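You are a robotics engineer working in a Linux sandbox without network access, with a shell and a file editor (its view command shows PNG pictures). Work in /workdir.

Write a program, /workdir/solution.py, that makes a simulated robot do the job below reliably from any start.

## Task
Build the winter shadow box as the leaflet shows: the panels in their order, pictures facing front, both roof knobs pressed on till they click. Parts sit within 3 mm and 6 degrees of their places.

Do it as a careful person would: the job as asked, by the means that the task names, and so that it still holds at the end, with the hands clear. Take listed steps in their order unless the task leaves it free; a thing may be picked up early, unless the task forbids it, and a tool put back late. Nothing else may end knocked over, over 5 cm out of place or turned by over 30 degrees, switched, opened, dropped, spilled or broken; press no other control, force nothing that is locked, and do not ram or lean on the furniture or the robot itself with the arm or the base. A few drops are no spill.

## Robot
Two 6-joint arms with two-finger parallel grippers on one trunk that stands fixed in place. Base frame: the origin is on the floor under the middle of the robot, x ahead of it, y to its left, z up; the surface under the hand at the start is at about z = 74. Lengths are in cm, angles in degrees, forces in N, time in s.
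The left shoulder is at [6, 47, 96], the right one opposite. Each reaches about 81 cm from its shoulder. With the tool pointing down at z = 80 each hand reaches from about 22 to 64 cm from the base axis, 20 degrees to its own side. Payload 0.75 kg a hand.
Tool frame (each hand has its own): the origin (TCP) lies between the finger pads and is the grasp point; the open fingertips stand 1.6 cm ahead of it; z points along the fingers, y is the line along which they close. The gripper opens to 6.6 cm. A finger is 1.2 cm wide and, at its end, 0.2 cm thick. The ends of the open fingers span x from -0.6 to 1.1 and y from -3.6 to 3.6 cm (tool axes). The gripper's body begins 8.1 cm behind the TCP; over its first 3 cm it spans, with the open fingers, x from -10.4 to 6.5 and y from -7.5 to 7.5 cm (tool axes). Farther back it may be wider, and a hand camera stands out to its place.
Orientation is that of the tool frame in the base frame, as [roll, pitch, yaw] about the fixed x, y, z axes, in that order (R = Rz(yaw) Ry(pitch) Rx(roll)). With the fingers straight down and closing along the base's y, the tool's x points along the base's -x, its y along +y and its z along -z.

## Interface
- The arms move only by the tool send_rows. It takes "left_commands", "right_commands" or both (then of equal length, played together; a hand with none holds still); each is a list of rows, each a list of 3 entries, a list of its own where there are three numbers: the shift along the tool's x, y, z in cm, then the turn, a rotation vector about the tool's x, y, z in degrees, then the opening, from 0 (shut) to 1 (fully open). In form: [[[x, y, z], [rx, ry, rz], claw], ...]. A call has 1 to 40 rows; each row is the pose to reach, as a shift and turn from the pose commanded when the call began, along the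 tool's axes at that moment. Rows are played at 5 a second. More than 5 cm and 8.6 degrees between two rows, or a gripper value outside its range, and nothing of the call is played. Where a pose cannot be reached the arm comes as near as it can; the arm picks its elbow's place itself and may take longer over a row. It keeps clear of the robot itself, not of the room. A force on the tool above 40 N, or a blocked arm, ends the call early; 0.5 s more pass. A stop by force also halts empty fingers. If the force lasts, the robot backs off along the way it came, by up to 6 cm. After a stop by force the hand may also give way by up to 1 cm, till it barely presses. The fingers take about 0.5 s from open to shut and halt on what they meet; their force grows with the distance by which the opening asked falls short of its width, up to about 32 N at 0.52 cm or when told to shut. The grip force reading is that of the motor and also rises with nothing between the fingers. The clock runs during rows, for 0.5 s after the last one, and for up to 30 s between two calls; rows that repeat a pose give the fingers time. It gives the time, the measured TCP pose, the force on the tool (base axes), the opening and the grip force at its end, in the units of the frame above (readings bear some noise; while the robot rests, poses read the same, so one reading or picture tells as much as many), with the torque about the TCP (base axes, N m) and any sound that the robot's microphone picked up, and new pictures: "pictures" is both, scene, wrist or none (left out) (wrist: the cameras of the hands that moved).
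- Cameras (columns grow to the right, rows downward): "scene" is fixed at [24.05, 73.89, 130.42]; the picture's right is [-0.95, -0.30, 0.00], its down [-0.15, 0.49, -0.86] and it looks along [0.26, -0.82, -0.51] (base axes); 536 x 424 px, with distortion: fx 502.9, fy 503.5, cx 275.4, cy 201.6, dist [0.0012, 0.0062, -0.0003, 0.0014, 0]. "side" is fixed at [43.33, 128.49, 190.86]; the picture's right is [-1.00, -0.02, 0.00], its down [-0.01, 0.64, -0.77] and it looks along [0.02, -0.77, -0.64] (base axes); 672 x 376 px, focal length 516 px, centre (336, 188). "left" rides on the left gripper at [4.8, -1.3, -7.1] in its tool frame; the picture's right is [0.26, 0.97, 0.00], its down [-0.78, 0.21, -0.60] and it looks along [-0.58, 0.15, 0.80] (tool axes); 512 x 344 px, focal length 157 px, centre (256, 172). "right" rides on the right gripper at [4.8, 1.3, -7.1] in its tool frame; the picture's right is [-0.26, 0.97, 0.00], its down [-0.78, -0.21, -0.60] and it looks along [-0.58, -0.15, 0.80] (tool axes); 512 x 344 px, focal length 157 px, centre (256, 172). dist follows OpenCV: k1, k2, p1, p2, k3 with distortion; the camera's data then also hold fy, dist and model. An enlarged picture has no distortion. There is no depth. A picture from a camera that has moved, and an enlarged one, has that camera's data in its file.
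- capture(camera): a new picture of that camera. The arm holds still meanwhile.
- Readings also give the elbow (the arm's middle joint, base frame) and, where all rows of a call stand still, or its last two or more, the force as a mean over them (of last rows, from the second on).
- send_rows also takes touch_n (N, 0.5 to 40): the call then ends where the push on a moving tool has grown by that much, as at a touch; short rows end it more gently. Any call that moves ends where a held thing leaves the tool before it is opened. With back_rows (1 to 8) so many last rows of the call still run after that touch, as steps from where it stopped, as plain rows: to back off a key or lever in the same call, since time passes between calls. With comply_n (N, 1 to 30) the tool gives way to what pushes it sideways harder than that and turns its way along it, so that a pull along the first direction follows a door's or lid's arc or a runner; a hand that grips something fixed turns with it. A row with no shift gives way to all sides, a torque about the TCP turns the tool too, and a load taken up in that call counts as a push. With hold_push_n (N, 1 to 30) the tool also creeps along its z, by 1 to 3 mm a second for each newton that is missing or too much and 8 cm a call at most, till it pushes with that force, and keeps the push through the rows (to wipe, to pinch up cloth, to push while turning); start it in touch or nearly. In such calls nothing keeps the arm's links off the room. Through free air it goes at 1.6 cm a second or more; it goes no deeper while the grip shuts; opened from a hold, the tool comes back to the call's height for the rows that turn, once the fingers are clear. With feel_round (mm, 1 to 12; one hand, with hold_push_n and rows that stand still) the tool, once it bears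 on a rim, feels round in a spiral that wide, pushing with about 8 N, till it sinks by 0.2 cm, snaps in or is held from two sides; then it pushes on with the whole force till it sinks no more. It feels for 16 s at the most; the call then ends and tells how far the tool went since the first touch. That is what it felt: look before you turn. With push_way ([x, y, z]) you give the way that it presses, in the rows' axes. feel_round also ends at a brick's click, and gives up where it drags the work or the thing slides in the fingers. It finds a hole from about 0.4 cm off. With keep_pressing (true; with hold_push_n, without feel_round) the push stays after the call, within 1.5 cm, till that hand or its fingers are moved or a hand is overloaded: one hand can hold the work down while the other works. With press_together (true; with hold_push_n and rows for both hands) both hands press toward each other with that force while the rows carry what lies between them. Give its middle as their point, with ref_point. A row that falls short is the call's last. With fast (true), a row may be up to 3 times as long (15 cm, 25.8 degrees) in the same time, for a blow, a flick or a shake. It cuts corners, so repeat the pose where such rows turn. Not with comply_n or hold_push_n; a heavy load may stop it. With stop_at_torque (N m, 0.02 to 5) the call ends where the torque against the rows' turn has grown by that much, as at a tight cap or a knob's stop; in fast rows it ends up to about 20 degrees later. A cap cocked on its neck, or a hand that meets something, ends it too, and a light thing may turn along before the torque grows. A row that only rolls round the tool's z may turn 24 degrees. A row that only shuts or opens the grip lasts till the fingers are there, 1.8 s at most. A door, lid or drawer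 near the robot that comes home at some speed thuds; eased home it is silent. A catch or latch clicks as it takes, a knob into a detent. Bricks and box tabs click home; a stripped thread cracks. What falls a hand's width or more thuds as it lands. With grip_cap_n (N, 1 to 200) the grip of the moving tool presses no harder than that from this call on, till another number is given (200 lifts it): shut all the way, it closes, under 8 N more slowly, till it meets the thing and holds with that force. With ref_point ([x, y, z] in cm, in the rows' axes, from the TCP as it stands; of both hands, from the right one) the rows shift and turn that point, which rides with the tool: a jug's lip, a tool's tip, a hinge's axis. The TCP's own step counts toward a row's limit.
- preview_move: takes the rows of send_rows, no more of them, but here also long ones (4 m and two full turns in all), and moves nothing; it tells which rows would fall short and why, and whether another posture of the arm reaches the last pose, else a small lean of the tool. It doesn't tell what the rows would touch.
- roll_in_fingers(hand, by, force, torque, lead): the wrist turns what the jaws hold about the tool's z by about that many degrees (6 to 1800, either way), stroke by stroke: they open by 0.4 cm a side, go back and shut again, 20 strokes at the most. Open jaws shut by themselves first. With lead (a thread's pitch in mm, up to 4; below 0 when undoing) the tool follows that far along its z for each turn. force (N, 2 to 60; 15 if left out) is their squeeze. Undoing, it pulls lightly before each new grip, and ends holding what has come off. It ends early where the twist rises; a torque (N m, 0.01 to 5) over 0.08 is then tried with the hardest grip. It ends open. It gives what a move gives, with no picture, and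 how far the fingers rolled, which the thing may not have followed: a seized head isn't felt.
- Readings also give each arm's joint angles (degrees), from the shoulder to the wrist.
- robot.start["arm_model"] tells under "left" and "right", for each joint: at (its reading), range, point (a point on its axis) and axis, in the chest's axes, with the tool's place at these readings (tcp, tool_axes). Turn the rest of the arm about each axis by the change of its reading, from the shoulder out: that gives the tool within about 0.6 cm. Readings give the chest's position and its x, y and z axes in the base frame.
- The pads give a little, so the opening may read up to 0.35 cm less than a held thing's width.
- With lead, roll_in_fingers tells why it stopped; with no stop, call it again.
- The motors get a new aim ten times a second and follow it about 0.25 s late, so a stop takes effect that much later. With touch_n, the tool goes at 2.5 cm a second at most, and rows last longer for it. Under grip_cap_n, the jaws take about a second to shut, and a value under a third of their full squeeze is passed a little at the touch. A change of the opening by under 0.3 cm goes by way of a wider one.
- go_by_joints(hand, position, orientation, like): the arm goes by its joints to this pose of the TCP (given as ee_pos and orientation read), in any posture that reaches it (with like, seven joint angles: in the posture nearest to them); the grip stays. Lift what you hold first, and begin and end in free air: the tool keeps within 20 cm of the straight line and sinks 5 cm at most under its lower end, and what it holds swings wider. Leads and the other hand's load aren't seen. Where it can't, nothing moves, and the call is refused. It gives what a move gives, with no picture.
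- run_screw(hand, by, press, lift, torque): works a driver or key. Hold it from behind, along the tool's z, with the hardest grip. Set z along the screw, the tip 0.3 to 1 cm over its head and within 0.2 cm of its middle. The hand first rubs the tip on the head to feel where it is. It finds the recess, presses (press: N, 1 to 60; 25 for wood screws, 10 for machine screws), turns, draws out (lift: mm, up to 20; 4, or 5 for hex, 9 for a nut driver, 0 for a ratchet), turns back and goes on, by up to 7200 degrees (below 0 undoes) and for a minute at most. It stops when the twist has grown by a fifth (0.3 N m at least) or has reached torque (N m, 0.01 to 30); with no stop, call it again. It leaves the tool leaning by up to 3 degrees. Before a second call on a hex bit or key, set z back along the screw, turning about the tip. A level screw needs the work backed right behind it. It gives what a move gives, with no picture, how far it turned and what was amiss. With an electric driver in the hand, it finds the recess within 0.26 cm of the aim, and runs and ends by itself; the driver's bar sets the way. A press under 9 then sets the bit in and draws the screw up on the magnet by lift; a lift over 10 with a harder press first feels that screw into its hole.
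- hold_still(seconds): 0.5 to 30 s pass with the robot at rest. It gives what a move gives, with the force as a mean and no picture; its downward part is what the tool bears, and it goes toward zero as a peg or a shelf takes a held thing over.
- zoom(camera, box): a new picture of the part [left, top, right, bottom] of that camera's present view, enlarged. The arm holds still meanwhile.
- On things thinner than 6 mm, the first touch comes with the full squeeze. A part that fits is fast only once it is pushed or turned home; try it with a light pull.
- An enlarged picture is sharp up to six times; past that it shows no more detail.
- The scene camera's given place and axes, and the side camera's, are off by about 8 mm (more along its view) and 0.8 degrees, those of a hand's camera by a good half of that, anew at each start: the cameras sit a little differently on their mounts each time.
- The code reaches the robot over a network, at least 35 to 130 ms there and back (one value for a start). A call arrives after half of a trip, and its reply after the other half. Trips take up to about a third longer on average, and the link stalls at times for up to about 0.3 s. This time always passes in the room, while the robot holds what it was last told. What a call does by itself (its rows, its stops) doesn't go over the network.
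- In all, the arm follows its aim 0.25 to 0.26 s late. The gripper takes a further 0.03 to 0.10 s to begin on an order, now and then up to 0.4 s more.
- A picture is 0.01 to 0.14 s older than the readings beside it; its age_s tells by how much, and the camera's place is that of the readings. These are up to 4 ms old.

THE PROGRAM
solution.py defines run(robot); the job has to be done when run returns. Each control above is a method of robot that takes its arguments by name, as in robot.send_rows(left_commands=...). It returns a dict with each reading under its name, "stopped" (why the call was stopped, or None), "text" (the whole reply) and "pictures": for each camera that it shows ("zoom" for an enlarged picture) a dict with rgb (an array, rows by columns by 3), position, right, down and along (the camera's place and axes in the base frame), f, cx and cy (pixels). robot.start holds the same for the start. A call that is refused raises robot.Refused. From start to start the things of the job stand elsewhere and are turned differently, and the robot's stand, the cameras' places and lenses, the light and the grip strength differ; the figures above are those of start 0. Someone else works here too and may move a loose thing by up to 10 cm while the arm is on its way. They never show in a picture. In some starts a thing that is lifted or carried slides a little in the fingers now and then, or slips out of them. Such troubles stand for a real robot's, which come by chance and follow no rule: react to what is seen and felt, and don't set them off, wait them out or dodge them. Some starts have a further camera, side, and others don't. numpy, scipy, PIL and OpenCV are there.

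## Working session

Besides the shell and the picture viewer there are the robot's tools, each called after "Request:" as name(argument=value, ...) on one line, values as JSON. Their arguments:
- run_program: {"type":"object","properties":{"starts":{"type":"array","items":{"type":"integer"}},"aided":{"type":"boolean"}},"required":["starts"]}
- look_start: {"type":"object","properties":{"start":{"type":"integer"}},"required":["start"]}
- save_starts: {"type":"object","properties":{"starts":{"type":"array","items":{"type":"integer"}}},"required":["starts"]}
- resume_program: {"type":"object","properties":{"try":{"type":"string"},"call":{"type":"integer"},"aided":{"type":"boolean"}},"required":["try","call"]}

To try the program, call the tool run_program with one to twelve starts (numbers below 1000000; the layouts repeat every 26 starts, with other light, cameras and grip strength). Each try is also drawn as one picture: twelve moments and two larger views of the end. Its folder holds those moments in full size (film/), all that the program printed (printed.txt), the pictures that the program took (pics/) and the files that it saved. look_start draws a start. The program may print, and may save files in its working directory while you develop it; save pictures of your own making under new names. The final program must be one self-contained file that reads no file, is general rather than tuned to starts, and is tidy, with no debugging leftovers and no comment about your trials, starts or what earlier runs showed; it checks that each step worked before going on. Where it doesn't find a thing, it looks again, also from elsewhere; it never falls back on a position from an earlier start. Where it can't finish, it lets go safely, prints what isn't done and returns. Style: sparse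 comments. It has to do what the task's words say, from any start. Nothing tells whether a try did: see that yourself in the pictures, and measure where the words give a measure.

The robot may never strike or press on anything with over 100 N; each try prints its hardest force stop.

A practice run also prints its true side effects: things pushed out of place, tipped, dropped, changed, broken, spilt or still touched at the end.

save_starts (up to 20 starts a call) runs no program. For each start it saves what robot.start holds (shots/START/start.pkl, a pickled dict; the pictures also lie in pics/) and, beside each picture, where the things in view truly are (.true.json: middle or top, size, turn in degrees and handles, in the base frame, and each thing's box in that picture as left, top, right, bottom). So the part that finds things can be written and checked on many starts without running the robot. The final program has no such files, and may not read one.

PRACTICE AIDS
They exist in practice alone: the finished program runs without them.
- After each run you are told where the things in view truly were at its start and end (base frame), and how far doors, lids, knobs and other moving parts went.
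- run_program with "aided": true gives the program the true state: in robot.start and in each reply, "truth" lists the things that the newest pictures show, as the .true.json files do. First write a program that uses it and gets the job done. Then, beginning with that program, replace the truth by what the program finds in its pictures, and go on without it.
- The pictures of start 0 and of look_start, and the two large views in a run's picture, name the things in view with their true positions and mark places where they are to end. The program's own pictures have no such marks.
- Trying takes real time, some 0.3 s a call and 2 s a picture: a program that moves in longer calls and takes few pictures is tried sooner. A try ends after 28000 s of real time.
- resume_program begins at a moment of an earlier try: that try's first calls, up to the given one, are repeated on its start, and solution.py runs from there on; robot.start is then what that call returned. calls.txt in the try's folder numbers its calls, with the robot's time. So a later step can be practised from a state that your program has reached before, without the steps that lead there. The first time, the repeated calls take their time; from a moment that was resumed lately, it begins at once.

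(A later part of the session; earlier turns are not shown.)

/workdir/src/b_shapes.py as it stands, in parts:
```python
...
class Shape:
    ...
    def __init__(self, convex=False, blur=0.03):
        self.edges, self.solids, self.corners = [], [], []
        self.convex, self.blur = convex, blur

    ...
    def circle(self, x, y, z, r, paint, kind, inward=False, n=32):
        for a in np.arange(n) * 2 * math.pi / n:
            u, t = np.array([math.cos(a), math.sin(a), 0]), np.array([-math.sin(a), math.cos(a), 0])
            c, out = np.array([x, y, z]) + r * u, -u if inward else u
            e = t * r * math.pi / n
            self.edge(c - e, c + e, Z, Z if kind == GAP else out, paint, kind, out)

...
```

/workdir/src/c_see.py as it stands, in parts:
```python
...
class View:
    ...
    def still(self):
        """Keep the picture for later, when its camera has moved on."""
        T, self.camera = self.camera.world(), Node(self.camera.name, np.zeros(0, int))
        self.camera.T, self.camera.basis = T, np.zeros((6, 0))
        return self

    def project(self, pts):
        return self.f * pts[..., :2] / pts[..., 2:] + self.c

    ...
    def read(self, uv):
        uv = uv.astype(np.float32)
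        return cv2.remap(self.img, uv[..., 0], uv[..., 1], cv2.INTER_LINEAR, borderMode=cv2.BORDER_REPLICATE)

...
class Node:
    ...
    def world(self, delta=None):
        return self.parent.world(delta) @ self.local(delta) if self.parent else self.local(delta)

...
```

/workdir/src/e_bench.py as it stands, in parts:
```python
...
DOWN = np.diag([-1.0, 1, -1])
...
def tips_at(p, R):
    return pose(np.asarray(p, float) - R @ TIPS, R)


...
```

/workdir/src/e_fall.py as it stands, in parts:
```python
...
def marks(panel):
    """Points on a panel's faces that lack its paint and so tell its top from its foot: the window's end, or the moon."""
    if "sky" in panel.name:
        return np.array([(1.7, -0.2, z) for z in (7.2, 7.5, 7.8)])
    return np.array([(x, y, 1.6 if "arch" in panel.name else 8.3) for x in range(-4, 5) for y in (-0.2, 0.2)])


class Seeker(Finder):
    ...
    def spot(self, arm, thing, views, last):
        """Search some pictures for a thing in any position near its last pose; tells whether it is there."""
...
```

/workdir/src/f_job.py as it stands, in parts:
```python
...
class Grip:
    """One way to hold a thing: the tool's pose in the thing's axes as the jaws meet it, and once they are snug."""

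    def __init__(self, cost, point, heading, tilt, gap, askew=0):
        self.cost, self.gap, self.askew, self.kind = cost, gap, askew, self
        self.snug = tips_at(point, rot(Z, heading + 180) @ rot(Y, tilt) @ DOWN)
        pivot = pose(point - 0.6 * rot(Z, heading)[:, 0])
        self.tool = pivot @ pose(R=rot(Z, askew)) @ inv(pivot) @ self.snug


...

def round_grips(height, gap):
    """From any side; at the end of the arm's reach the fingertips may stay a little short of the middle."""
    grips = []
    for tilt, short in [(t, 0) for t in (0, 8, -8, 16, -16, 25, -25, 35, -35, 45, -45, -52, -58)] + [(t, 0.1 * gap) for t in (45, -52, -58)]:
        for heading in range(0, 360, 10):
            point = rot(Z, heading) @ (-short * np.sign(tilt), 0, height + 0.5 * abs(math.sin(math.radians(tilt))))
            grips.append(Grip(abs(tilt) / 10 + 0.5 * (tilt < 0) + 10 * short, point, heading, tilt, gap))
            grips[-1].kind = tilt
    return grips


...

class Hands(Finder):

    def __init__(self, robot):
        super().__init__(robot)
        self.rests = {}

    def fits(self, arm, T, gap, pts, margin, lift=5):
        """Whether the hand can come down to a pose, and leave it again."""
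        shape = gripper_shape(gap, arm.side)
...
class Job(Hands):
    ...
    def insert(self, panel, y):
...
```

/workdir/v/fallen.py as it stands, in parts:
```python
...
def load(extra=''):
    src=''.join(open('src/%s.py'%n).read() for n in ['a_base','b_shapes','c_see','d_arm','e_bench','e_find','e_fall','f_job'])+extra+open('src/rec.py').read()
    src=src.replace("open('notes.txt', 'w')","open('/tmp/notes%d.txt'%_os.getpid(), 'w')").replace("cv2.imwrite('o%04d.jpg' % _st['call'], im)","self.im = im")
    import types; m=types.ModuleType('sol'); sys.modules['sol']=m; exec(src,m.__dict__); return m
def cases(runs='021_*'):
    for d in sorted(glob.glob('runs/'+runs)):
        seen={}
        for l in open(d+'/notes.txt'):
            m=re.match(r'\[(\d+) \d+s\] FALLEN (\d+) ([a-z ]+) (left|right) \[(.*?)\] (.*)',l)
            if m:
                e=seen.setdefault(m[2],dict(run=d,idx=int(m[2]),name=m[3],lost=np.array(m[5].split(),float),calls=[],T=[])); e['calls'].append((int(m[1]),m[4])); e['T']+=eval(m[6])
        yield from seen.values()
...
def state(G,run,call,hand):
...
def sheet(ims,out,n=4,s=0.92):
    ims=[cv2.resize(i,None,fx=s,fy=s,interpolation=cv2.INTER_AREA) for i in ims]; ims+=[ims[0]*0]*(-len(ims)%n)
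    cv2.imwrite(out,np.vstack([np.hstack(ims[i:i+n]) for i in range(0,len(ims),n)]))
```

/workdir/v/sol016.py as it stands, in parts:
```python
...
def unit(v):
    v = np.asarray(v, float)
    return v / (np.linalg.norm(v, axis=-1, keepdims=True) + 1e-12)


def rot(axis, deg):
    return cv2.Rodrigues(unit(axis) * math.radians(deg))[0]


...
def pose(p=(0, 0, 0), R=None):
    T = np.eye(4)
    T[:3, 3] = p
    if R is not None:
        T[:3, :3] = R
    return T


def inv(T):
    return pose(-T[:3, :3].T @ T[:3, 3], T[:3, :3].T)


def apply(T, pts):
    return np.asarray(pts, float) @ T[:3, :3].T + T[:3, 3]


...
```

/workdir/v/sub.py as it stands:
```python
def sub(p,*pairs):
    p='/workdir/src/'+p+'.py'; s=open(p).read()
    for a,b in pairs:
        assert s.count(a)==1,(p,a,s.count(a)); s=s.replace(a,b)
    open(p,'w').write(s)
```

```bash
cd /workdir && cat src/e_find.py src/e_fall.py; cat src/x_drop.py src/x_exp3.py src/x_fall.py; cat v/fallen.py v/fa.sh
```

```text
# ---------------------------------------------------------------- finding things

# Camera places, and the points of the table seen from there, for the left arm; the right arm's are mirrored.
OUTLOOKS = [((36, 22, 122), (50, 22)), ((36, 18, 121), (54, 0)), ((36, 22, 122), (36, 12)), ((36, 22, 122), (66, 22)),
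            ((44, 42, 116), (58, 38)), ((44, 42, 116), (38, 38)), ((30, 14, 117), (26, 8)), ((34, 34, 117), (28, 32)),
            ((35, 6, 112), (62, 0)), ((35, 6, 112), (40, 0))]
IN_SLOT = spread((0.12, 0.04, 0.02), (2.5, 0.1, 0.3))


class Finder(Bench):

    def __init__(self, robot):
        super().__init__(robot)
        self.votes, self.counts = np.zeros((len(SLOTS), len(PANELS))), np.zeros(len(SLOTS))

    def candidates(self, view, thing, yaws, level, part):
        """The places on the ground at which a thing, with that part of it in view, best fits a picture's edges."""
        back, pitch = inv(view.camera.world()), 0.3 * 2 ** level
        solids = np.concatenate([p for n, p in self.belief.blocks(view).items() if thing not in n.chain()])
        pixels = np.moveaxis(np.mgrid[2:view.size[0]:4, 2:view.size[1]:4], 0, -1)
        clear = np.pad(~hidden(200 * view.rays(pixels.reshape(-1, 2)), solids).reshape(pixels.shape[:2]), 1)
        spots = np.moveaxis(np.mgrid[18:73 if thing is self.frame else 80:pitch, -70:60:pitch, 0:1], 0, -1).reshape(-1, 3)
        spots[:, 2] = self.ground(spots) if thing is not self.board else self.table.T[2, 3] + MAT_TOP
        P = apply(back, spots)
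        near = (P[:, 2] > 5) & view.inside(view.project(P), 200 if thing is self.board else 0)
        spots, found = spots[near], []
        cells = np.floor(spots[:, :2] / 15) @ (100, 1)
        for group in (spots[cells == c] for c in np.unique(cells)):
            mid = group.mean(0)
            for yaw in yaws:
                T = back @ pose(mid, rot(Z, yaw))
                S = outline(thing.shape, T, view, 2 ** level + 1, 300)
                S = thinned(chosen(S, S["kind"] != LINE), 60 * (level + 1))
                if not thing.shape.convex:
                    S = chosen(S, ~hidden(S["pts"], planes_in(T, thing.shape.solids, -0.04)))
                uv = view.project(S["pts"] + ((group - mid) @ back[:3, :3].T)[:, None])
                shown = clear[tuple(np.moveaxis(np.clip(uv // 4 + 1, 0, np.subtract(clear.shape, 1)).astype(int), -1, 0))]
                score = (view.rough_score(uv, S["normal"], S["paint"], level) * shown).sum(1) / (shown.sum(1) + 0.2 * shown.shape[1] + 1)
                score[shown.sum(1) < part * shown.shape[1]] = 0
                found += [(score[i], *group[i, :2], yaw) for i in np.argsort(-score)[:25] if score[i] > 0.02]
        best = []
        for score, x, y, yaw in sorted(found, reverse=True):
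            if len(best) < 6 and all(math.hypot(x - u, y - v) > 3 * pitch or abs(wrap(yaw - w)) > 20 for u, v, w in best):
                best.append((x, y, yaw))
                note("    cand", thing.name, round(score, 3), np.array(best[-1]))
        return best

    def locate(self, view, thing):
        """Search a picture for a thing; tells whether it is there."""
        yaws, level, part, need, merit = {self.board: (range(-120, -59, 3), 3, 0.3, 0.55, 80), self.frame: (range(0, 360, 8), 2, 0.75, 0.65, 80),
                                          self.roof: (range(0, 180, 5), 1, 0.75, 0.68, 20)}.get(thing, ([0], 0, 0.8, 0.62, 2.5))

        def suppose(x, y, yaw):
            if thing is self.board:
                self.belief.put(thing, pose((x, y, MAT_TOP), rot(Z, yaw)), spread((2, 2, 0), (0, 0, 2.5)), self.table)
            else:
                self.lay(thing, x, y, yaw, 0.3 * 2 ** level + 0.2, 4 * (len(yaws) > 1))

        before, fits = thing.known and (*thing.world()[:2, 3], yaw_of(thing.world())), []
        for place in self.candidates(view, thing, yaws, level, part) + [before] * (thing is self.board and thing.known):
            suppose(*place)
            fit = self.belief.fit(view, [thing])
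            note("    fit", thing.name, np.array(place), fit and (fit["count"], fit["share"], round(fit["merit"], 1)))
            if fit and fit["merit"] > merit and fit["share"][0] > need:
                fits.append((fit["merit"], place))
        if fits and thing is self.frame:
            # The walls look alike from both ends; the picture must tell on which the rings lie.
            x, y, yaw = max(fits)[1]
            other = (*apply(pose((x, y, 0), rot(Z, yaw)), (0, 2 * PEGS[0][1], 0))[:2], yaw + 180)
            suppose(*other)
            fits = [max(fits), ((self.belief.fit(view, [thing]) or {"merit": 0})["merit"], other)]
            note("    ends", fits)
            fits *= int(abs(fits[0][0] - fits[1][0]) > 20)
        if fits:
            suppose(*max(fits)[1])
            self.belief.match(view, [thing])
            self.sought.remove(thing)
            note("found", thing.name, truly(self, thing))
        elif before:
            suppose(*before)
        else:
            thing.known = False
        return bool(fits)

    def sort_panels(self, view):
        """Tell by their colours which panel stands in which slot."""
        rim = np.array([(x, 0, z) for x in np.linspace(-5.7, 5.7, 20) for z in np.linspace(2, 9.3, 13) if abs(x) > 5.5 or z > 9])
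        for panel, slot in zip(self.panels, SLOTS):
            self.belief.put(panel, pose((*slot, 0)), IN_SLOT, self.board)
        back, blocks = inv(view.camera.world()), self.belief.blocks(view)
        for i, panel in enumerate(self.panels):
            pts = apply(back @ panel.world(), rim)
            pts = pts[(pts[:, 2] > 5) & view.inside(view.project(pts))]
            pts = pts[~hidden(pts, np.concatenate([p for n, p in blocks.items() if n is not panel]))]
            if len(pts):
                colours = view.read(view.project(pts)[None])[0]
                self.votes[i] += [likeness(colours, PAINTS.index(name)).sum() for name in PANELS]
                self.counts[i] += len(pts)
        shares = self.votes / np.maximum(self.counts, 1)[:, None]
        slots, names = optimize.linear_sum_assignment(shares, maximize=True)
        note("slots", self.counts, names, shares[slots, names], np.sort(shares, 1)[:, -2])
        if self.counts.min() >= 25 and shares[slots, names].min() > 0.25:
            for i, j in zip(slots, names):
                self.belief.put(self.panels[j], pose((*SLOTS[i], 0)), IN_SLOT, self.board)
                self.sought.remove(self.panels[j])

    def scan(self, view):
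        """Search a picture for all that is sought."""
        if self.board in self.sought and not self.locate(view, self.board):
            return
        self.study(view)
        self.sought += [n for n in self.missed if n in self.lights + self.knobs + [self.roof] and n.parent is self.table]
        if set(self.panels) <= set(self.sought):
            self.sort_panels(view)
        for thing in list(self.sought):
            if thing not in self.panels + [self.board] and (thing is not self.roof or self.frame not in self.sought):
                self.locate(view, thing)

    def find(self, *things):
        """Look from one place after another until the things are found."""
        self.sought += [n for n in things if n not in self.sought]
        outlooks = [(arm, np.multiply(eye, (1, arm.side, 1)), np.array([x, y * arm.side, self.table.T[2, 3]]))
                    for eye, (x, y) in OUTLOOKS for arm in self.arms if not arm.held]
        if things[0].known:
            last = things[0].world()[:3, 3]
            outlooks += [(arm, np.array([min(last[0], 44), last[1] + 9 * arm.side, 112]), last) for arm in self.arms if not arm.held]
            outlooks.sort(key=lambda o: np.linalg.norm((o[2] - last) * (1, 0.4, 0)) - 0.05 * o[0].side * last[1])
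        for arm, eye, at in outlooks + outlooks[:6]:
            try:
                if abs(eye[1]) < 15 or arm.side * self.other(arm).T[1, 3] > -15:
                    self.aside(self.other(arm))
                arm.grip = 1.0
                self.travel(arm, self.viewpoint(at, eye, -X))
            except Trouble:
                continue
            self.scan(self.view(arm))
            if not set(things) & set(self.sought):
                return
        raise Trouble("the %s is not to be found" % next(n.name for n in things if n in self.sought))

    def survey(self):
        """Find everything, then look again from lower down to learn how the arms truly stand."""
        for arm in self.arms:
            self.calibrate(arm)
        try:
            self.find(*self.things)
        except Trouble:
            if {self.board, self.frame, *self.panels} & set(self.sought):
                raise
        for arm in self.arms:
            self.aside(self.other(arm))
            y = np.clip(self.board.T[1, 3], -6, 6)
            for at, eye, up in (((52, y + 14 * arm.side, 77), (34, 26 * arm.side, 108), -X), ((52, y + 8 * arm.side, 77), (40, 30 * arm.side, 106), Z)):
                with contextlib.suppress(Trouble):
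                    self.travel(arm, self.viewpoint(at, eye, up))
                    self.look(arm)

    def sight(self, arm, thing):
        """Look at a thing from close by; one that is not there is sought anew."""
        for doubt in (0.3, 1.2):
            if thing.parent is self.table:
                self.belief.loosen(thing, spread(doubt / 2, 4 * doubt) if thing.fallen else spread((doubt, doubt, 0), (0, 0, 4 * doubt)))
            elif thing.parent is self.board:
                self.belief.loosen(thing, IN_SLOT)
                self.jolt(0.8 * (doubt > 1))
            elif thing.parent in self.arms:
                self.slide(thing.parent, 2 * doubt)
            if thing in self.look(arm, corners_of(thing), 2 + 2 * doubt):
                return
        if thing.parent not in self.arms:
            self.sought.append(self.board if thing.parent is self.board and self.board not in self.sought else thing)
        raise Trouble("the %s is not where it was" % thing.name)


# ---------------------------------------------------------------- finding what has fallen

def marks(panel):
    """Points on a panel's faces that lack its paint and so tell its top from its foot: the window's end, or the moon."""
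    if "sky" in panel.name:
        return np.array([(1.7, -0.2, z) for z in (7.2, 7.5, 7.8)])
    return np.array([(x, y, 1.6 if "arch" in panel.name else 8.3) for x in range(-4, 5) for y in (-0.2, 0.2)])


class Seeker(Finder):

    def likely_spots(self, thing, views, near, level, tree):
        """Points near a place, within touch of something, round which two pictures show the thing's paint."""
        size, painted = thing.shape.size, 0
        spots = self.belief.rng.uniform((-20, -20, 0.2), (20, 20, 18), (800000 // 4 ** level, 3)) + (*near[:2], self.table.T[2, 3])
        for view in views:
            P = apply(inv(view.camera.world()), spots)
            width = int(1.4 * size * view.f / np.median(P[:, 2]) / 2 ** level) + 1
            paint, uv = cv2.blur(view.maps(level)[1][thing.shape.paint], (width, width)), view.project(P)
            u, v = np.clip(uv / 2 ** level + 1, 0, np.subtract(paint.shape[::-1], 1)).astype(int).T
            painted = painted + view.inside(uv) * (paint[v, u] > 0.3 / size ** 0.8)
        spots = spots[painted >= 2]
        return spots[np.minimum(tree.query(spots, distance_upper_bound=size)[0], spots[:, 2] - self.ground(spots)) < size]

    def tumbles(self, thing, views, last, level, sway):
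        """The poses, swayed by about so many degrees from its last one, in which a thing best fits the pictures' edges."""
        shape, pitch, rng, pts = thing.shape, 0.27 * 2 ** level, self.belief.rng, self.obstacles(None, [thing])
        tree, keys = spatial.cKDTree(pts), np.array([(0, 0, 0), 2 * shape.middle, shape.size * X * (level > 0)])

        def scored(R, spots):
            score = 0
            for view in views:
                back = inv(view.camera.world())
                S = thinned(outline(shape, back @ pose(spots[0] - R @ shape.middle, R), view, 2 ** level + 1, 400), 40)
                uv = view.project(np.float32(S["pts"]) + np.float32((spots - spots[0]) @ back[:3, :3].T)[:, None])
                score = score + view.rough_score(uv, S["normal"], S["paint"], level).sum(1)
            return score.max(), pose(spots[score.argmax()] - R @ shape.middle, R)

        def leading(found, count):
            best = []
            for score, T in sorted(found, key=lambda f: -f[0]):
                if (len(best) < count and all(np.abs(apply(T - B, keys)).max() > 2 * pitch for _, B in best)
                        and tree.query(apply(T, shape.middle))[0] > 0.55 * (level == 0) and self.room(shape, T, pts) > -1.5):
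                    best.append((score, T))
            return best

        spots = self.likely_spots(thing, views, last[:3, 3], level, tree)
        angles = rng.normal((yaw_of(last), 0, 0), sway, (400 + 550 * level, 3))
        found = [scored(R, rng.choice(spots, 700)) for R in Rotation.from_euler("ZYX", angles, degrees=True).as_matrix() if len(spots)]
        for count, cm in ((60, 1.3 * pitch), (25, 0.8 * pitch), (12, 0.5 * pitch)):
            found = leading(found, count)
            found += [scored(T[:3, :3] @ cv2.Rodrigues(rng.normal(0, cm / shape.size, 3))[0], rng.normal(apply(T, shape.middle), cm, (80, 3)))
                      for _, T in found for _ in range(10)]
        return [T for _, T in leading(found, 6)]

    def drop_at(self, thing, T, cm, deg):
        """Believe a thing to lie in any position, within cm and deg."""
        self.belief.put(thing, inv(self.table.T) @ T, 0, self.table)
        self.belief.shake([thing], spread(cm, deg), T @ pose(thing.shape.middle))
        thing.buried, thing.fallen = 0.0, True

    def right_way_up(self, panel, views, last):
        """Of the four poses in which a panel has the same outline, the true one. It tips over, but hardly spins round."""
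        def support(T):
            self.drop_at(panel, T, 0.3, 2)
            total = 0.3 * T[2, 2]
            for view in views:
                pts = apply(inv(view.camera.world()) @ T, marks(panel))
                pts = pts[view.inside(view.project(pts)) & ~hidden(pts, np.concatenate(list(self.belief.blocks(view).values())))]
                if len(pts):
                    total += (0.4 - likeness(view.read(view.project(pts)[None])[0], panel.shape.paint)).sum()
            note("    support", T[:3, 2], total)
            return total

        middle = pose(panel.shape.middle)
        flips = [panel.world() @ middle @ pose(R=np.diag([a, a * b, b])) @ inv(middle) for a in (1, -1) for b in (1, -1)]
        return max((T for T in flips if T[:3, 0] @ last[:3, 0] >= 0), key=support)

    def spot(self, arm, thing, views, last):
        """Search some pictures for a thing in any position near its last pose; tells whether it is there."""
        level, sway = (2, (35, 25, 70)) if thing in self.panels else (2, (90, 15, 15)) if thing is self.roof else (0, (180, 0, 70))
        guesses, options = self.tumbles(thing, views, last, level, sway), []
        if guesses:
            views = views + [self.view(arm, apply(guesses[0], thing.shape.skin), 1.5).still()]
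        for T in guesses:
            self.drop_at(thing, T, 0.15 * 2 ** level + 0.15, 5 if level else 15)
            fits = []
            for view in views * 2:
                self.belief.loosen(thing, spread(0.08, 0.3))
                fits.append(self.belief.fit(view, [thing]))
                if fits[-1]:
                    self.belief.accept(fits[-1])
            fits, T = [f for f in fits[len(views):] if f], thing.world()
            shares, gap = [f["share"][0] for f in fits], self.room(thing.shape, T, self.obstacles(None, [thing]))
            note("    tumble", thing.name, apply(T, thing.shape.middle), T[:3, 2], np.array(shares), round(gap, 1), round(sum(f["merit"] for f in fits)))
            if len(fits) > 2 and min(shares) > 0.5 and np.mean(shares) > 0.68 and -0.9 < gap < 1.3:
                options.append((sum(f["merit"] for f in fits) + 2 * T[2, 2], T))
        if options:
            T = max(options, key=lambda o: o[0])[1]
            self.drop_at(thing, T, 0.3, 2)
            self.drop_at(thing, self.right_way_up(thing, views, last) if thing in self.panels else T, 0.3, 2 if level else 6)
            self.sought.remove(thing)
            note("spotted", thing.name, thing.T[:3, 2], truly(self, thing))
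        thing.known = bool(options)
        return thing.known

    def seek(self, thing):
        """Find a thing that has fallen or been moved: in any position near its last place, or else standing anywhere."""
        if thing.parent:
            last, views = thing.world(), []
            thing.known, (x, y) = False, last[:2, 3]
            at, arms = (np.clip(x, 26, 70), y, self.table.T[2, 3] + 3), sorted(self.arms, key=lambda arm: -arm.side * y)
            for i, dx, dy, z in ((0, -3, 5, 116), (0, 5, 20, 108), (1, -3, 16, 112), (0, -12, 14, 106), (1, 8, 12, 110), (0, 12, 4, 113)):
                arm = arms[i]
                with contextlib.suppress(Trouble):
                    self.aside(self.other(arm))
                    arm.grip = 1.0
                    self.travel(arm, self.viewpoint(at, (np.clip(x + dx, 28, 45), y + dy * arm.side, z), -X))
                    view = self.view(arm)
                    self.study(view)
                    views.append(view.still())
                    if len(views) > 1 and self.spot(arm, thing, views[-3:], last):
                        return
            self.drop_at(thing, last, 1, 5)
            thing.known = False
        if thing in self.panels:
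            raise Trouble("the %s is not to be found" % thing.name)
        self.find(thing)

# dev only: lets go of a held thing on its way, to see how it falls
_drop = {'armed': set(), 'open': False}
_rng = np.random.default_rng()
_play = Arm.play
def _play2(self, path, **k):
    if self.held in _drop['armed'] and len(path) > 9 and not k:
        _drop['armed'].discard(self.held)
        n = int(_rng.integers(4, min(len(path), 36) + 1)); send = self.robot.send_rows
        def opened(**kw):
            rows = kw[self.name + '_commands']
            for r in rows[-2:]: r[2] = min(1.0, self.gap / 6.6 + 0.15)
            return send(**kw)
        self.robot.send_rows = opened
        _play(self, path[:n], hold=0, learn=False)
        del self.robot.send_rows
        self.fingers(0); self.gap = 0.0
        note('DROP', self.held.name, n, len(path), self.held.world()[:3, 3])
        return 'dropped'
    return _play(self, path, **k)
Arm.play = _play2

def refuse(*a): raise Trouble('no drop')
def run(robot):
    job = Job(robot)
    for step in job.steps():
        if 'tea light' in step[0]: break
        job.persist(*step[1:])
    P = dict(zip(PANELS, zip(job.panels, GROOVES)))
    names = list(_rng.permutation(PANELS))
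    todo = [(job.seat_light, job.lights[0], RINGS[0]), (job.press_knob, job.knobs[0], PEGS[0])] + [(job.insert, *P[n]) for n in names[:3]]
    todo += [(job.press_knob, job.knobs[1], PEGS[1]), (job.seat_light, job.lights[1], RINGS[1]), (job.lay_roof,)]
    _drop['armed'] = set(job.things) - {job.frame}
    Job.watch = refuse
    for f, *a in todo:
        try: f(*a)
        except Trouble as t:
            note('TROUBLE', t)
        for arm in job.arms:
            if arm.held:
                thing, lost = arm.held, arm.held.world()
                try:
                    job.let_go(arm, 6.6); thing.known = False; thing.parent = None; job.sought.append(thing)
                    at = np.array([np.clip(lost[0, 3], 26, 70), lost[1, 3], 76])
                    other = job.other(arm)
                    for a, eye in ((arm, (np.clip(at[0] - 3, 30, 42), at[1] + 5 * arm.side, 116)), (arm, (np.clip(at[0] + 5, 30, 46), at[1] + 20 * arm.side, 108)),
                                   (other, (np.clip(at[0] - 3, 30, 40), at[1] - 16 * arm.side, 112))):
                        with contextlib.suppress(Trouble):
                            job.aside(job.other(a)); a.grip = 1.0
                            job.travel(a, job.viewpoint(at, np.array(eye), -X))
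                            job.look(a); checkpoint(job)
                            note('FALLEN', job.things.index(thing), thing.name, a.name, lost[:3, 3], [(t['centre'], t['yaw'], t['tilt']) for t in _st.get('truth', []) if thing.name.split()[-1 if 'light' in thing.name else 0] in t['name'] and (thing.name != 'roof' or 'board' in t['name'])])
                except Trouble as t:
                    note('TROUBLE', t)

def frozen(view):
    """The picture, with its camera left where it now is."""
    eye = Node(view.camera.name, np.zeros(0, int))
    eye.T, eye.basis = view.camera.world(), np.zeros((6, 0))
    view.camera = eye
    return view

def tumbles(self, views, thing, near, yaw, level, sigma, count):
    skin, pitch, rng = thing.shape.skin, 0.27 * 2 ** level, self.belief.rng
    middle, size = (skin.min(0) + skin.max(0)) / 2, np.linalg.norm(np.ptp(skin, axis=0)) / 2
    pts = self.obstacles(None, [thing])
    spots = rng.uniform((-20, -20, 0.2), (20, 20, 18), (int(60000 / pitch ** 2), 3)) + (*near[:2], self.table.T[2, 3])
    painted = 0
    for view in views:
        P = apply(inv(view.camera.world()), spots)
        paint = cv2.blur(view.maps(level)[1][int(thing.shape.edges[0, 15])], (int(1.4 * size * view.f / np.median(P[:, 2]) / 2 ** level),) * 2)
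        u, v = np.clip(view.project(P) / 2 ** level + 1, 0, np.array(paint.shape[::-1]) - 1).astype(int).T
        painted = painted + view.inside(view.project(P)) * (paint[v, u] > 0.3 / size ** 0.8)
    spots = spots[painted >= 2]
    spots = spots[np.minimum(spatial.cKDTree(pts).query(spots, distance_upper_bound=size)[0], spots[:, 2] - self.ground(spots)) < size]
    self.nsp = len(spots)
    if not len(spots): return []

    def scored(R, spots):
        score = 0
        for view in views:
            back = inv(view.camera.world())
            S = outline(thing.shape, back @ pose(spots[0], R) @ pose(-middle), view, 2 ** level + 1, 400)
            S = chosen(S, np.unique(np.linspace(0, len(S["uv"]) - 1, 40 if len(S["uv"]) else 0).astype(int)))
            uv = view.project(S["pts"].astype(np.float32) + ((spots - spots[0]) @ back[:3, :3].T)[:, None].astype(np.float32))
            score = score + view.rough_score(uv, S["normal"], S["paint"], level).sum(1)
        return score.max(), spots[score.argmax()], R

    def leading(found, count, cm):
        best = []
        for score, spot, R in sorted(found, key=lambda f: -f[0]):
            T = pose(spot, R) @ pose(-middle)
            if len(best) < count and all(np.abs(apply(T - pose(s, r) @ pose(-middle), skin[::9])).max() > cm for _, s, r in best) and self.room(thing.shape, T, pts) > -1.5:
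                best.append((score, spot, R))
        return best

    found = [scored(R, rng.choice(spots, 700)) for R in Rotation.from_euler("ZYX", rng.normal((yaw, 0, 0), sigma, (count, 3)), degrees=True).as_matrix()]
    for keep, cm in ((60, 1.3), (25, 0.8), (12, 0.5)):
        found = leading(found, keep, 2 * pitch)
        found += [scored(R @ cv2.Rodrigues(rng.normal(size=3) * cm * pitch / size)[0], spot + rng.normal(size=(80, 3)) * cm * pitch) for _, spot, R in found for _ in range(10)]
    return [pose(spot, R) @ pose(-middle) for _, spot, R in leading(found, 6, 2 * pitch)]

def spot(self, views, thing, near, yaw):
    level, sigma, count = (2, (35, 25, 70), 1500) if thing in self.panels else (2, (90, 15, 15), 1000) if thing is self.roof else (0, (180, 0, 70), 400)
    middle = thing.shape.skin.mean(0)
    fits = []
    for T in tumbles(self, views, thing, near, yaw, level, sigma, count):
        self.belief.put(thing, inv(self.table.T) @ T, 0, self.table)
        self.belief.shake([thing], spread(0.15 * 2 ** level + 0.15, 5 if level else 15), pose(apply(T, middle)))
        ims = []
        for view in views * 2:
            self.belief.loosen(thing, spread(0.08, 0.3))
            self.belief.match(view, [thing])
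        F = []
        for view in views:
            self.belief.loosen(thing, spread(0.08, 0.3))
            F.append(self.belief.fit(view, [thing]) or {"merit": 0, "share": [0], "count": [0]}); ims.append(self.belief.im)
        fits.append((sum(f["merit"] for f in F), np.array([f["share"][0] for f in F]), np.array([f["count"][0] for f in F]), self.room(thing.shape, thing.world(), self.obstacles(None, [thing])), T, thing.world(), ims))
    return sorted(fits, key=lambda f: -f[0])
# loads the drop data of run 021 (and 018): cases() -> (run, idx, name, [(call, job, view)], lost, truth)
import re,glob,pickle,os,sys,numpy as np,cv2
os.chdir('/workdir')
def load(extra=''):
    src=''.join(open('src/%s.py'%n).read() for n in ['a_base','b_shapes','c_see','d_arm','e_bench','e_find','e_fall','f_job'])+extra+open('src/rec.py').read()
    src=src.replace("open('notes.txt', 'w')","open('/tmp/notes%d.txt'%_os.getpid(), 'w')").replace("cv2.imwrite('o%04d.jpg' % _st['call'], im)","self.im = im")
    import types; m=types.ModuleType('sol'); sys.modules['sol']=m; exec(src,m.__dict__); return m
def cases(runs='021_*'):
    for d in sorted(glob.glob('runs/'+runs)):
        seen={}
        for l in open(d+'/notes.txt'):
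            m=re.match(r'\[(\d+) \d+s\] FALLEN (\d+) ([a-z ]+) (left|right) \[(.*?)\] (.*)',l)
            if m:
                e=seen.setdefault(m[2],dict(run=d,idx=int(m[2]),name=m[3],lost=np.array(m[5].split(),float),calls=[],T=[])); e['calls'].append((int(m[1]),m[4])); e['T']+=eval(m[6])
        yield from seen.values()
_logs={}
def unpack(d):
    d=dict(d); d['pictures']={k:{**v,'rgb':cv2.imdecode(v['rgb'],1)} for k,v in d.get('pictures',{}).items()}; return d
def state(G,run,call,hand):
    if run not in _logs: _logs.clear(); _logs[run]=pickle.load(open(run+'/log.pkl','rb'))
    L=_logs[run]
    class R: start=unpack(L[0][2])
    job=G.Job(R); S=pickle.load(open(f'{run}/ck{call}.pkl','rb')); N=job.belief.nodes
    for n,d in zip(N+[job],S[0]+[S[2]]): vars(n).update(G._dec(d,N))
    job.belief.P=S[1]
    for a in job.arms: a.shape=G.gripper_shape(round(max(a.gap,0),2),a.side)
    arm=getattr(job,hand); view=G.View(unpack(L[call][2])['pictures']['zoom'],arm.camera)
    return job,arm,view
def sheet(ims,out,n=4,s=0.92):
    ims=[cv2.resize(i,None,fx=s,fy=s,interpolation=cv2.INTER_AREA) for i in ims]; ims+=[ims[0]*0]*(-len(ims)%n)
    cv2.imwrite(out,np.vstack([np.hstack(ims[i:i+n]) for i in range(0,len(ims),n)]))
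export OMP_NUM_THREADS=1 OPENBLAS_NUM_THREADS=1; python3 v/fa.py $1 0 > /tmp/o0 & python3 v/fa.py $1 1 > /tmp/o1; wait; cat /tmp/o0 /tmp/o1; python3 -c "
import cv2,numpy as np; cv2.imwrite('/tmp/p.png',np.vstack([cv2.imread('/tmp/p%d.png'%i) for i in (0,1)]))"
```

```bash
cd /workdir && cat v/fa.py; cat src/rec.py; cat fake.py; cat v/sub.py; ls runs | grep 021
```

```text
import sys,time; sys.path.insert(0,'/workdir/v')
from fallen import *
G=load(open('src/x_fall.py').read()); ims=[]; np.set_printoptions(precision=2,suppress=True); res={}
for e in [e for e in cases() if sys.argv[1] in e['name']][int(sys.argv[2])::2]:
    V=[]
    for c,h in e['calls']:
        job,arm,v=state(G,e['run'],c,h); V.append(G.frozen(v))
    th=job.things[e['idx']]; t0=time.time()
    F=G.spot(job,V,th,e['lost'],-90)
    s=e['run'][-3:]+' '+e['name'][:4]+' %.0fs %d'%(time.time()-t0,getattr(job,'nsp',0)); v=V[0]; im=np.ascontiguousarray(v.rgb[...,::-1]); mid=e['lost']
    for f in F[:2]:
        m=G.apply(f[5],(0,0,th.shape.skin[:,2].max()/2)); err,tilt=min([(np.linalg.norm(m-t[0]),t[2]) for t in e['T']],default=(-1,0))
        s+=' | m%.0f %s r%.1f e%.1f'%(f[0],f[1],f[3],err)+(' t%.0f/%d'%(np.degrees(np.arccos(f[5][2,2])),tilt) if f is F[0] else '')
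    if F: im=F[0][6][0]; mid=G.apply(F[0][5],th.shape.skin.mean(0)); res[e['run'],e['idx']]=F[0][5]
    print(s.replace('0.','.'))
    u=v.project(G.apply(G.inv(v.camera.world()),mid)); k=210 if th.shape.skin[:,0].max()>3 else 70
    im=cv2.resize(cv2.getRectSubPix(im,(k,k),tuple(map(float,u))),(210,210)); cv2.putText(im,s[:8],(2,12),0,.45,(0,0,255),1); ims.append(im)
sheet(ims,'/tmp/p%s.png'%sys.argv[2],9,1.0); pickle.dump(res,open('/tmp/res_%s%s.pkl'%tuple(sys.argv[1:3]),'wb'))

import pickle as _pk, time as _tm, traceback as _tb, os as _os
np.set_printoptions(precision=2, suppress=True, linewidth=200)
_out = open('notes.txt', 'w'); _st = {'call': 0, 't': 0, 'n': 0}
def note(*a): print('[%d %.0fs]' % (_st['call'], _st['t']), *a, file=_out, flush=True)
_fit = Belief.fit
def _fit2(self, view, things):
    b = _fit(self, view, things)
    if getattr(self, 'quiet', 0): return b
    im = np.ascontiguousarray(view.rgb[..., ::-1])
    if b:
        for u, w, k in zip(b['S']['uv'], b['fit'], b['S']['kind']):
            if k != LINE: cv2.circle(im, tuple(np.round(u * 8).astype(int).tolist()), 7, (0, 255, 0) if w > .3 else (255, 0, 255), -1, cv2.LINE_AA, 3)
    cv2.putText(im, '%d %s' % (_st['call'], view.camera.name[:5]), (4, 14), 0, .5, (0, 0, 255), 2)
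    cv2.imwrite('o%04d.jpg' % _st['call'], im); return b
Belief.fit = _fit2
class _Rec:
    def __init__(s, r):
        s._r = r; s.start = r.start; s.Refused = r.Refused; s.log = [('start', {}, s._pack(r.start))]
    def _pack(s, d):
        d = dict(d); d['pictures'] = {k: {**v, 'rgb': cv2.imencode('.png', v['rgb'])[1]} for k, v in d.get('pictures', {}).items()}
        return d
    def __getattr__(s, n):
        f = getattr(s._r, n)
        def g(**k):
            _st['call'] += 1
            try: d = f(**k)
            except s._r.Refused as e:
                s.log.append((n, k, 'REFUSED ' + str(e))); note('REFUSED', e); raise
            _st['t'] = d.get('time', _st['t'])
            if d.get('truth'): _st['truth'] = d['truth']
            if d.get('stopped'): note('STOP', d['stopped'][:150])
            for key in d:
                if 'sound' in key or 'hear' in key: note('SOUND', key, d[key])
            s.log.append((n, k, s._pack(d))); return d
        return g
_run = run
def run(robot):
    r = _Rec(robot); t = _tm.process_time(); w = _tm.time()
    try: _run(r)
    except Exception: open('trace.txt','w').write(_tb.format_exc()); print(_tb.format_exc()[-700:])
    finally:
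        _pk.dump(r.log, open('log.pkl', 'wb')); print('cpu %.0f wall %.0f' % (_tm.process_time() - t, _tm.time() - w))
def truly(b, node):
    T = _st.get('truth') or []
    key = {'tea light': 'light', 'frame': 'frame', 'roof': 'roof board'}.get(node.name, node.name)
    c = corners_of(node); mid = apply(node.world(), (0, 0, node.shape.corners[..., 2].max() / 2))
    t = min((t for t in T if key in t['name']), key=lambda t: np.linalg.norm(mid - t['centre']), default=None)
    return ('|', mid.round(1), round(yaw_of(node.world()))) + (('T', t['centre'], t['yaw'], t['tilt']) if t else ())
def _enc(v, N):
    if isinstance(v, Node): return ('node', N.index(v))
    if isinstance(v, dict): return {_enc(k, N): _enc(x, N) for k, x in v.items()}
    return type(v)(_enc(x, N) for x in v) if isinstance(v, (list, set, tuple)) else v
def _dec(v, N):
    if isinstance(v, tuple) and len(v) == 2 and isinstance(v[0], str) and v[0] == 'node': return N[v[1]]
    if isinstance(v, dict): return {_dec(k, N): _dec(x, N) for k, x in v.items()}
    return type(v)(_dec(x, N) for x in v) if isinstance(v, (list, set, tuple)) else v
def checkpoint(b):
    N = b.belief.nodes
    def plain(n): return _enc({k: v for k, v in vars(n).items() if k not in ('robot', 'belief', 'shape', 'lens', 'reply')}, N)
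    _pk.dump(([plain(n) for n in N], b.belief.P, plain(b)), open('ck%d.pkl' % _st['call'], 'wb')); note('CHECKPOINT')
def restore(b, S, call):
    N = b.belief.nodes; _st['call'] = call
    for n, d in zip(N + [b], S[0] + [S[2]]): vars(n).update(_dec(d, N))
    b.belief.P = S[1]
    for a in b.arms: a.read({**b.robot.start, 'pictures': {}})
# kinematic dry run without pictures: checks the planning code
import pickle,sys,os,numpy as np,time
D='/tmp/dry'+sys.argv[1]; os.makedirs(D,exist_ok=True)
from tab import truth
st=int(sys.argv[1]); start=pickle.load(open(f'shots/{st}/start.pkl','rb')); start['truth']=truth(st)
src=open('solution.py').read(); os.chdir(D); G={}; exec(src,G); globals().update({k:v for k,v in G.items() if not k.startswith('__')})
class Fake:
    class Refused(Exception): pass
    def __init__(s):
        s.start=start; s.r={k:v for k,v in start.items() if k!='truth'}; s.r['pictures']={}; s.C={h:tool_reading(start,h) for h in SIDE}; s.q={h:None for h in SIDE}
    def send_rows(s,**k):
        for h,sd in SIDE.items():
            rows=k.get(h+'_commands')
            if not rows: continue
            assert len(rows)<=40; prev=np.eye(4)
            for a in rows:
                T=step(np.r_[a[0],np.radians(a[1])]); d=apart(prev,T); assert d[0]<5 and d[1]<8.6,d; prev=T
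            sh=np.array([6,47*sd,96.]); q=s.q[h] if s.q[h] is not None else joints_for(sh,s.C[h],np.array([-.7*sd,-1,1,0,1,0]))
            for a in rows:
                c=joints_for(sh,s.C[h]@step(np.r_[a[0],np.radians(a[1])]),q)
                if c is not None: q=np.clip(q,c-lag(q,np.ones(6)),c-lag(q,-np.ones(6)))
            s.C[h]=s.C[h]@prev; s.q[h]=q; T=links(sh,q)[0]; q=np.degrees(q)
            s.r=dict(s.r); s.r[h+'_ee_pos']=T[:3,3].tolist(); s.r[h+'_orientation']=Rotation.from_matrix(T[:3,:3]).as_euler('xyz',degrees=True).tolist()
            s.r[h+'_joint angles']=[-sd*q[0],q[1]+78.7,0,q[2]+11.3,-sd*q[3],q[4],-sd*q[5]]; s.r[h+'_finger_gap']=6.6*a[2] or G.get('W',.13);s.r['heard']='snap' if G.get('W')==1.7 else ''; s.r['time']+=.2*len(rows)+.5
        return s.r
    def capture(s,**k): return s.r
    zoom=capture
exec(open('/workdir/src/x_truth.py').read(),G)
G['Finder'].survey=lambda s:G['from_truth'](s,start['truth'])
G["Bench"].look=lambda s,a,p=None,m=1,t=None:{n:1 for n in s.things}
_take=G['Hands'].take
def take(s,t,a,g):
    G['W']={'frame':1.78,'tea light':3.6,'knob':1.7,'roof':1.45 if g.gap<6 else 5.55}.get(t.name,.13); return _take(s,t,a,g)
G['Hands'].take=take
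G['run'](Fake())
print(''.join(l.replace('array','').replace('np.float64','').replace(' ','').replace('\n','')[:170]+'\n' for l in open('notes.txt') if any(w in l for w in sys.argv[2:])))
def sub(p,*pairs):
    p='/workdir/src/'+p+'.py'; s=open(p).read()
    for a,b in pairs:
        assert s.count(a)==1,(p,a,s.count(a)); s=s.replace(a,b)
    open(p,'w').write(s)
021_start135
021_start145
021_start200
021_start201
021_start202
021_start204
021_start206
021_start207
021_start208
021_start210
021_start211
021_start212
```

```bash
cd /workdir && cp -r src bak/src_021 && python3 - <<'E'
exec(open('v/sub.py').read())
sub('f_job',
('''    def __init__(self, cost, point, heading, tilt, gap, askew=0):
        self.cost, self.gap, self.askew, self.kind = cost, gap, askew, self
        self.snug = tips_at(point, rot(Z, heading + 180) @ rot(Y, tilt) @ DOWN)
''','''    def __init__(self, cost, point, heading, tilt, gap, askew=0, axes=np.eye(3)):
        self.cost, self.gap, self.askew, self.kind = cost, gap, askew, self
        self.snug = tips_at(point, axes @ rot(Z, heading + 180) @ rot(Y, tilt) @ DOWN)
'''),
('''def round_grips(height, gap):''','''def loose_grips(panel):
    """For a fallen panel: by its faces anywhere along its rim, or, through its window, by the edges of a bar."""
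    grips, middle = [], panel.shape.middle
    for x, z in [(x, z) for x in (-5.6, -3, 0, 3, 5.6) for z in (0.8, 3, 5, 7, 9.2) if abs(x) > 5 or abs(z - 5) > 4]:
        for heading, tilt in itertools.product((0, 180), range(-180, 180, 15)):
            grip = Grip(3 + math.hypot(x, z - 5) / 3, (x, 0, z), heading, tilt, 2.2)
            if grip.tool[:3, 2] @ unit(middle - (x, 0, z)) > 0.4:
                grips.append(grip)
    bars = [(x, 0.6 if "arch" in panel.name else 9.4, 0) for x in (-3, 0, 3)] + [(x, 7 - 4 * ("arch" in panel.name), 90) for x in (-5.8, 5.8)]
    for (x, z, turn), face, heading, tilt in itertools.product(bars * ("sky" not in panel.name), (1, -1), (0, 180), range(-48, 49, 8)):
        depth = 0.5 * abs(math.sin(math.radians(tilt))) + 0.1
        grips.append(Grip(6 + abs(tilt) / 15 + abs(x) / 3, (x, face * depth, z), heading + turn, tilt, 2.6, axes=rot(X, -90 * face)))
    return grips


def round_grips(height, gap):'''),
('class Hands(Finder):','class Hands(Seeker):'))
E
cat > v/fb.py <<'E'
import sys,time; sys.path.insert(0,'/workdir/v')
from fallen import *
G=load(); np.set_printoptions(precision=2,suppress=True); res={}; ims=[]
for e in [e for e in cases() if sys.argv[1] in e['name']][int(sys.argv[2])::2]:
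    V=[]
    for c,h in e['calls']:
        job,arm,v=state(G,e['run'],c,h); V.append(v.still())
    th=job.things[e['idx']]; t0=time.time(); job.view=lambda *a: V[0]
    if th not in job.sought: job.sought.append(th)
    ok=job.spot(arm,th,V,G.pose(e['lost'],G.rot(G.Z,-90)))
    s=e['run'][-3:]+' '+e['name'][:4]+' %.0fs'%(time.time()-t0)
    if ok:
        m=G.apply(th.world(),th.shape.middle); err,tilt=min([(np.linalg.norm(m-t[0]),t[2]) for t in e['T']],default=(-1,0))
        s+=' e%.1f t%.0f/%d'%(err,np.degrees(np.arccos(th.T[2,2])),tilt); res[e['run'],e['idx']]=th.world()
    print(s)
pickle.dump(res,open('/tmp/res_%s%s.pkl'%tuple(sys.argv[1:3]),'wb'))
E
export OMP_NUM_THREADS=1 OPENBLAS_NUM_THREADS=1; python3 v/fb.py panel 0 > /tmp/o0 2>&1 & python3 v/fb.py panel 1 > /tmp/o1 2>&1; wait; paste /tmp/o0 /tmp/o1
```

```text
135 snow 12s	135 arch 7s e0.9 t133/47
135 cott 8s e0.9 t96/95	145 fir  12s e0.5 t43/43
145 moun 9s e0.4 t75/76	145 arch 7s e0.6 t76/76
200 fir  10s e0.4 t90/90	200 sky  6s e0.3 t86/85
200 snow 10s e0.3 t97/97	201 cott 10s e0.4 t8/9
201 arch 6s e0.6 t48/47	201 snow 9s
202 cott 8s e0.4 t42/42	202 arch 9s e0.5 t90/90
202 moun 6s e0.5 t90/90	204 fir  8s e0.3 t85/85
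204 sky  9s e0.3 t20/20	204 arch 7s e0.3 t140/39
206 moun 7s	206 snow 10s e0.6 t90/90
206 fir  8s e0.6 t95/95	207 towe 8s e0.2 t90/91
207 fir  7s e0.1 t34/34	207 arch 10s e0.1 t145/35
208 fir  9s e0.3 t30/31	208 cott 10s e0.3 t39/39
208 arch 10s e0.1 t167/13	210 cott 9s e0.2 t24/24
210 moun 6s e0.3 t79/79	210 towe 9s
211 fir  10s e0.2 t164/16	211 snow 11s
211 sky  8s e0.4 t90/90	212 cott 6s e0.6 t90/90
212 arch 7s e0.4 t158/22	212 towe 9s e0.7 t69/70
```

```bash
cd /workdir && cat > v/fc.py <<'E'
import sys,time; sys.path.insert(0,'/workdir/v')
from fallen import *
G=load(); ims=[]; res={}
for i in (0,1): res.update(pickle.load(open('/tmp/res_panel%d.pkl'%i,'rb')))
for e in cases():
    T=res.get((e['run'],e['idx']))
    if T is None or not any(w in e['name'] for w in sys.argv[1:]): continue
    best=None
    for c,h in e['calls']:
        job,arm,v=state(G,e['run'],c,h); B=G.inv(v.camera.world())@T; th=job.things[e['idx']]
        face=abs(G.unit(G.apply(B,th.shape.middle))@B[:3,1])
        if best is None or face>best[0]: best=(face,v,B)
    _,v,B=best; im=np.ascontiguousarray(v.rgb[...,::-1])
    for u in v.project(G.apply(B,G.marks(th))): cv2.circle(im,tuple(np.round(u).astype(int).tolist()),1,(0,0,255),-1)
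    u=v.project(G.apply(B,th.shape.middle)); im=cv2.resize(cv2.getRectSubPix(im,(170,170),tuple(map(float,u))),(250,250)); cv2.putText(im,e['run'][-3:]+' t%.0f'%np.degrees(np.arccos(T[2,2])),(2,12),0,.45,(0,0,255),1); ims.append(im)
sheet(ims,'/tmp/p.png',5,1.0)
E
python3 v/fc.py arch fir
```

```text
(no output)
```

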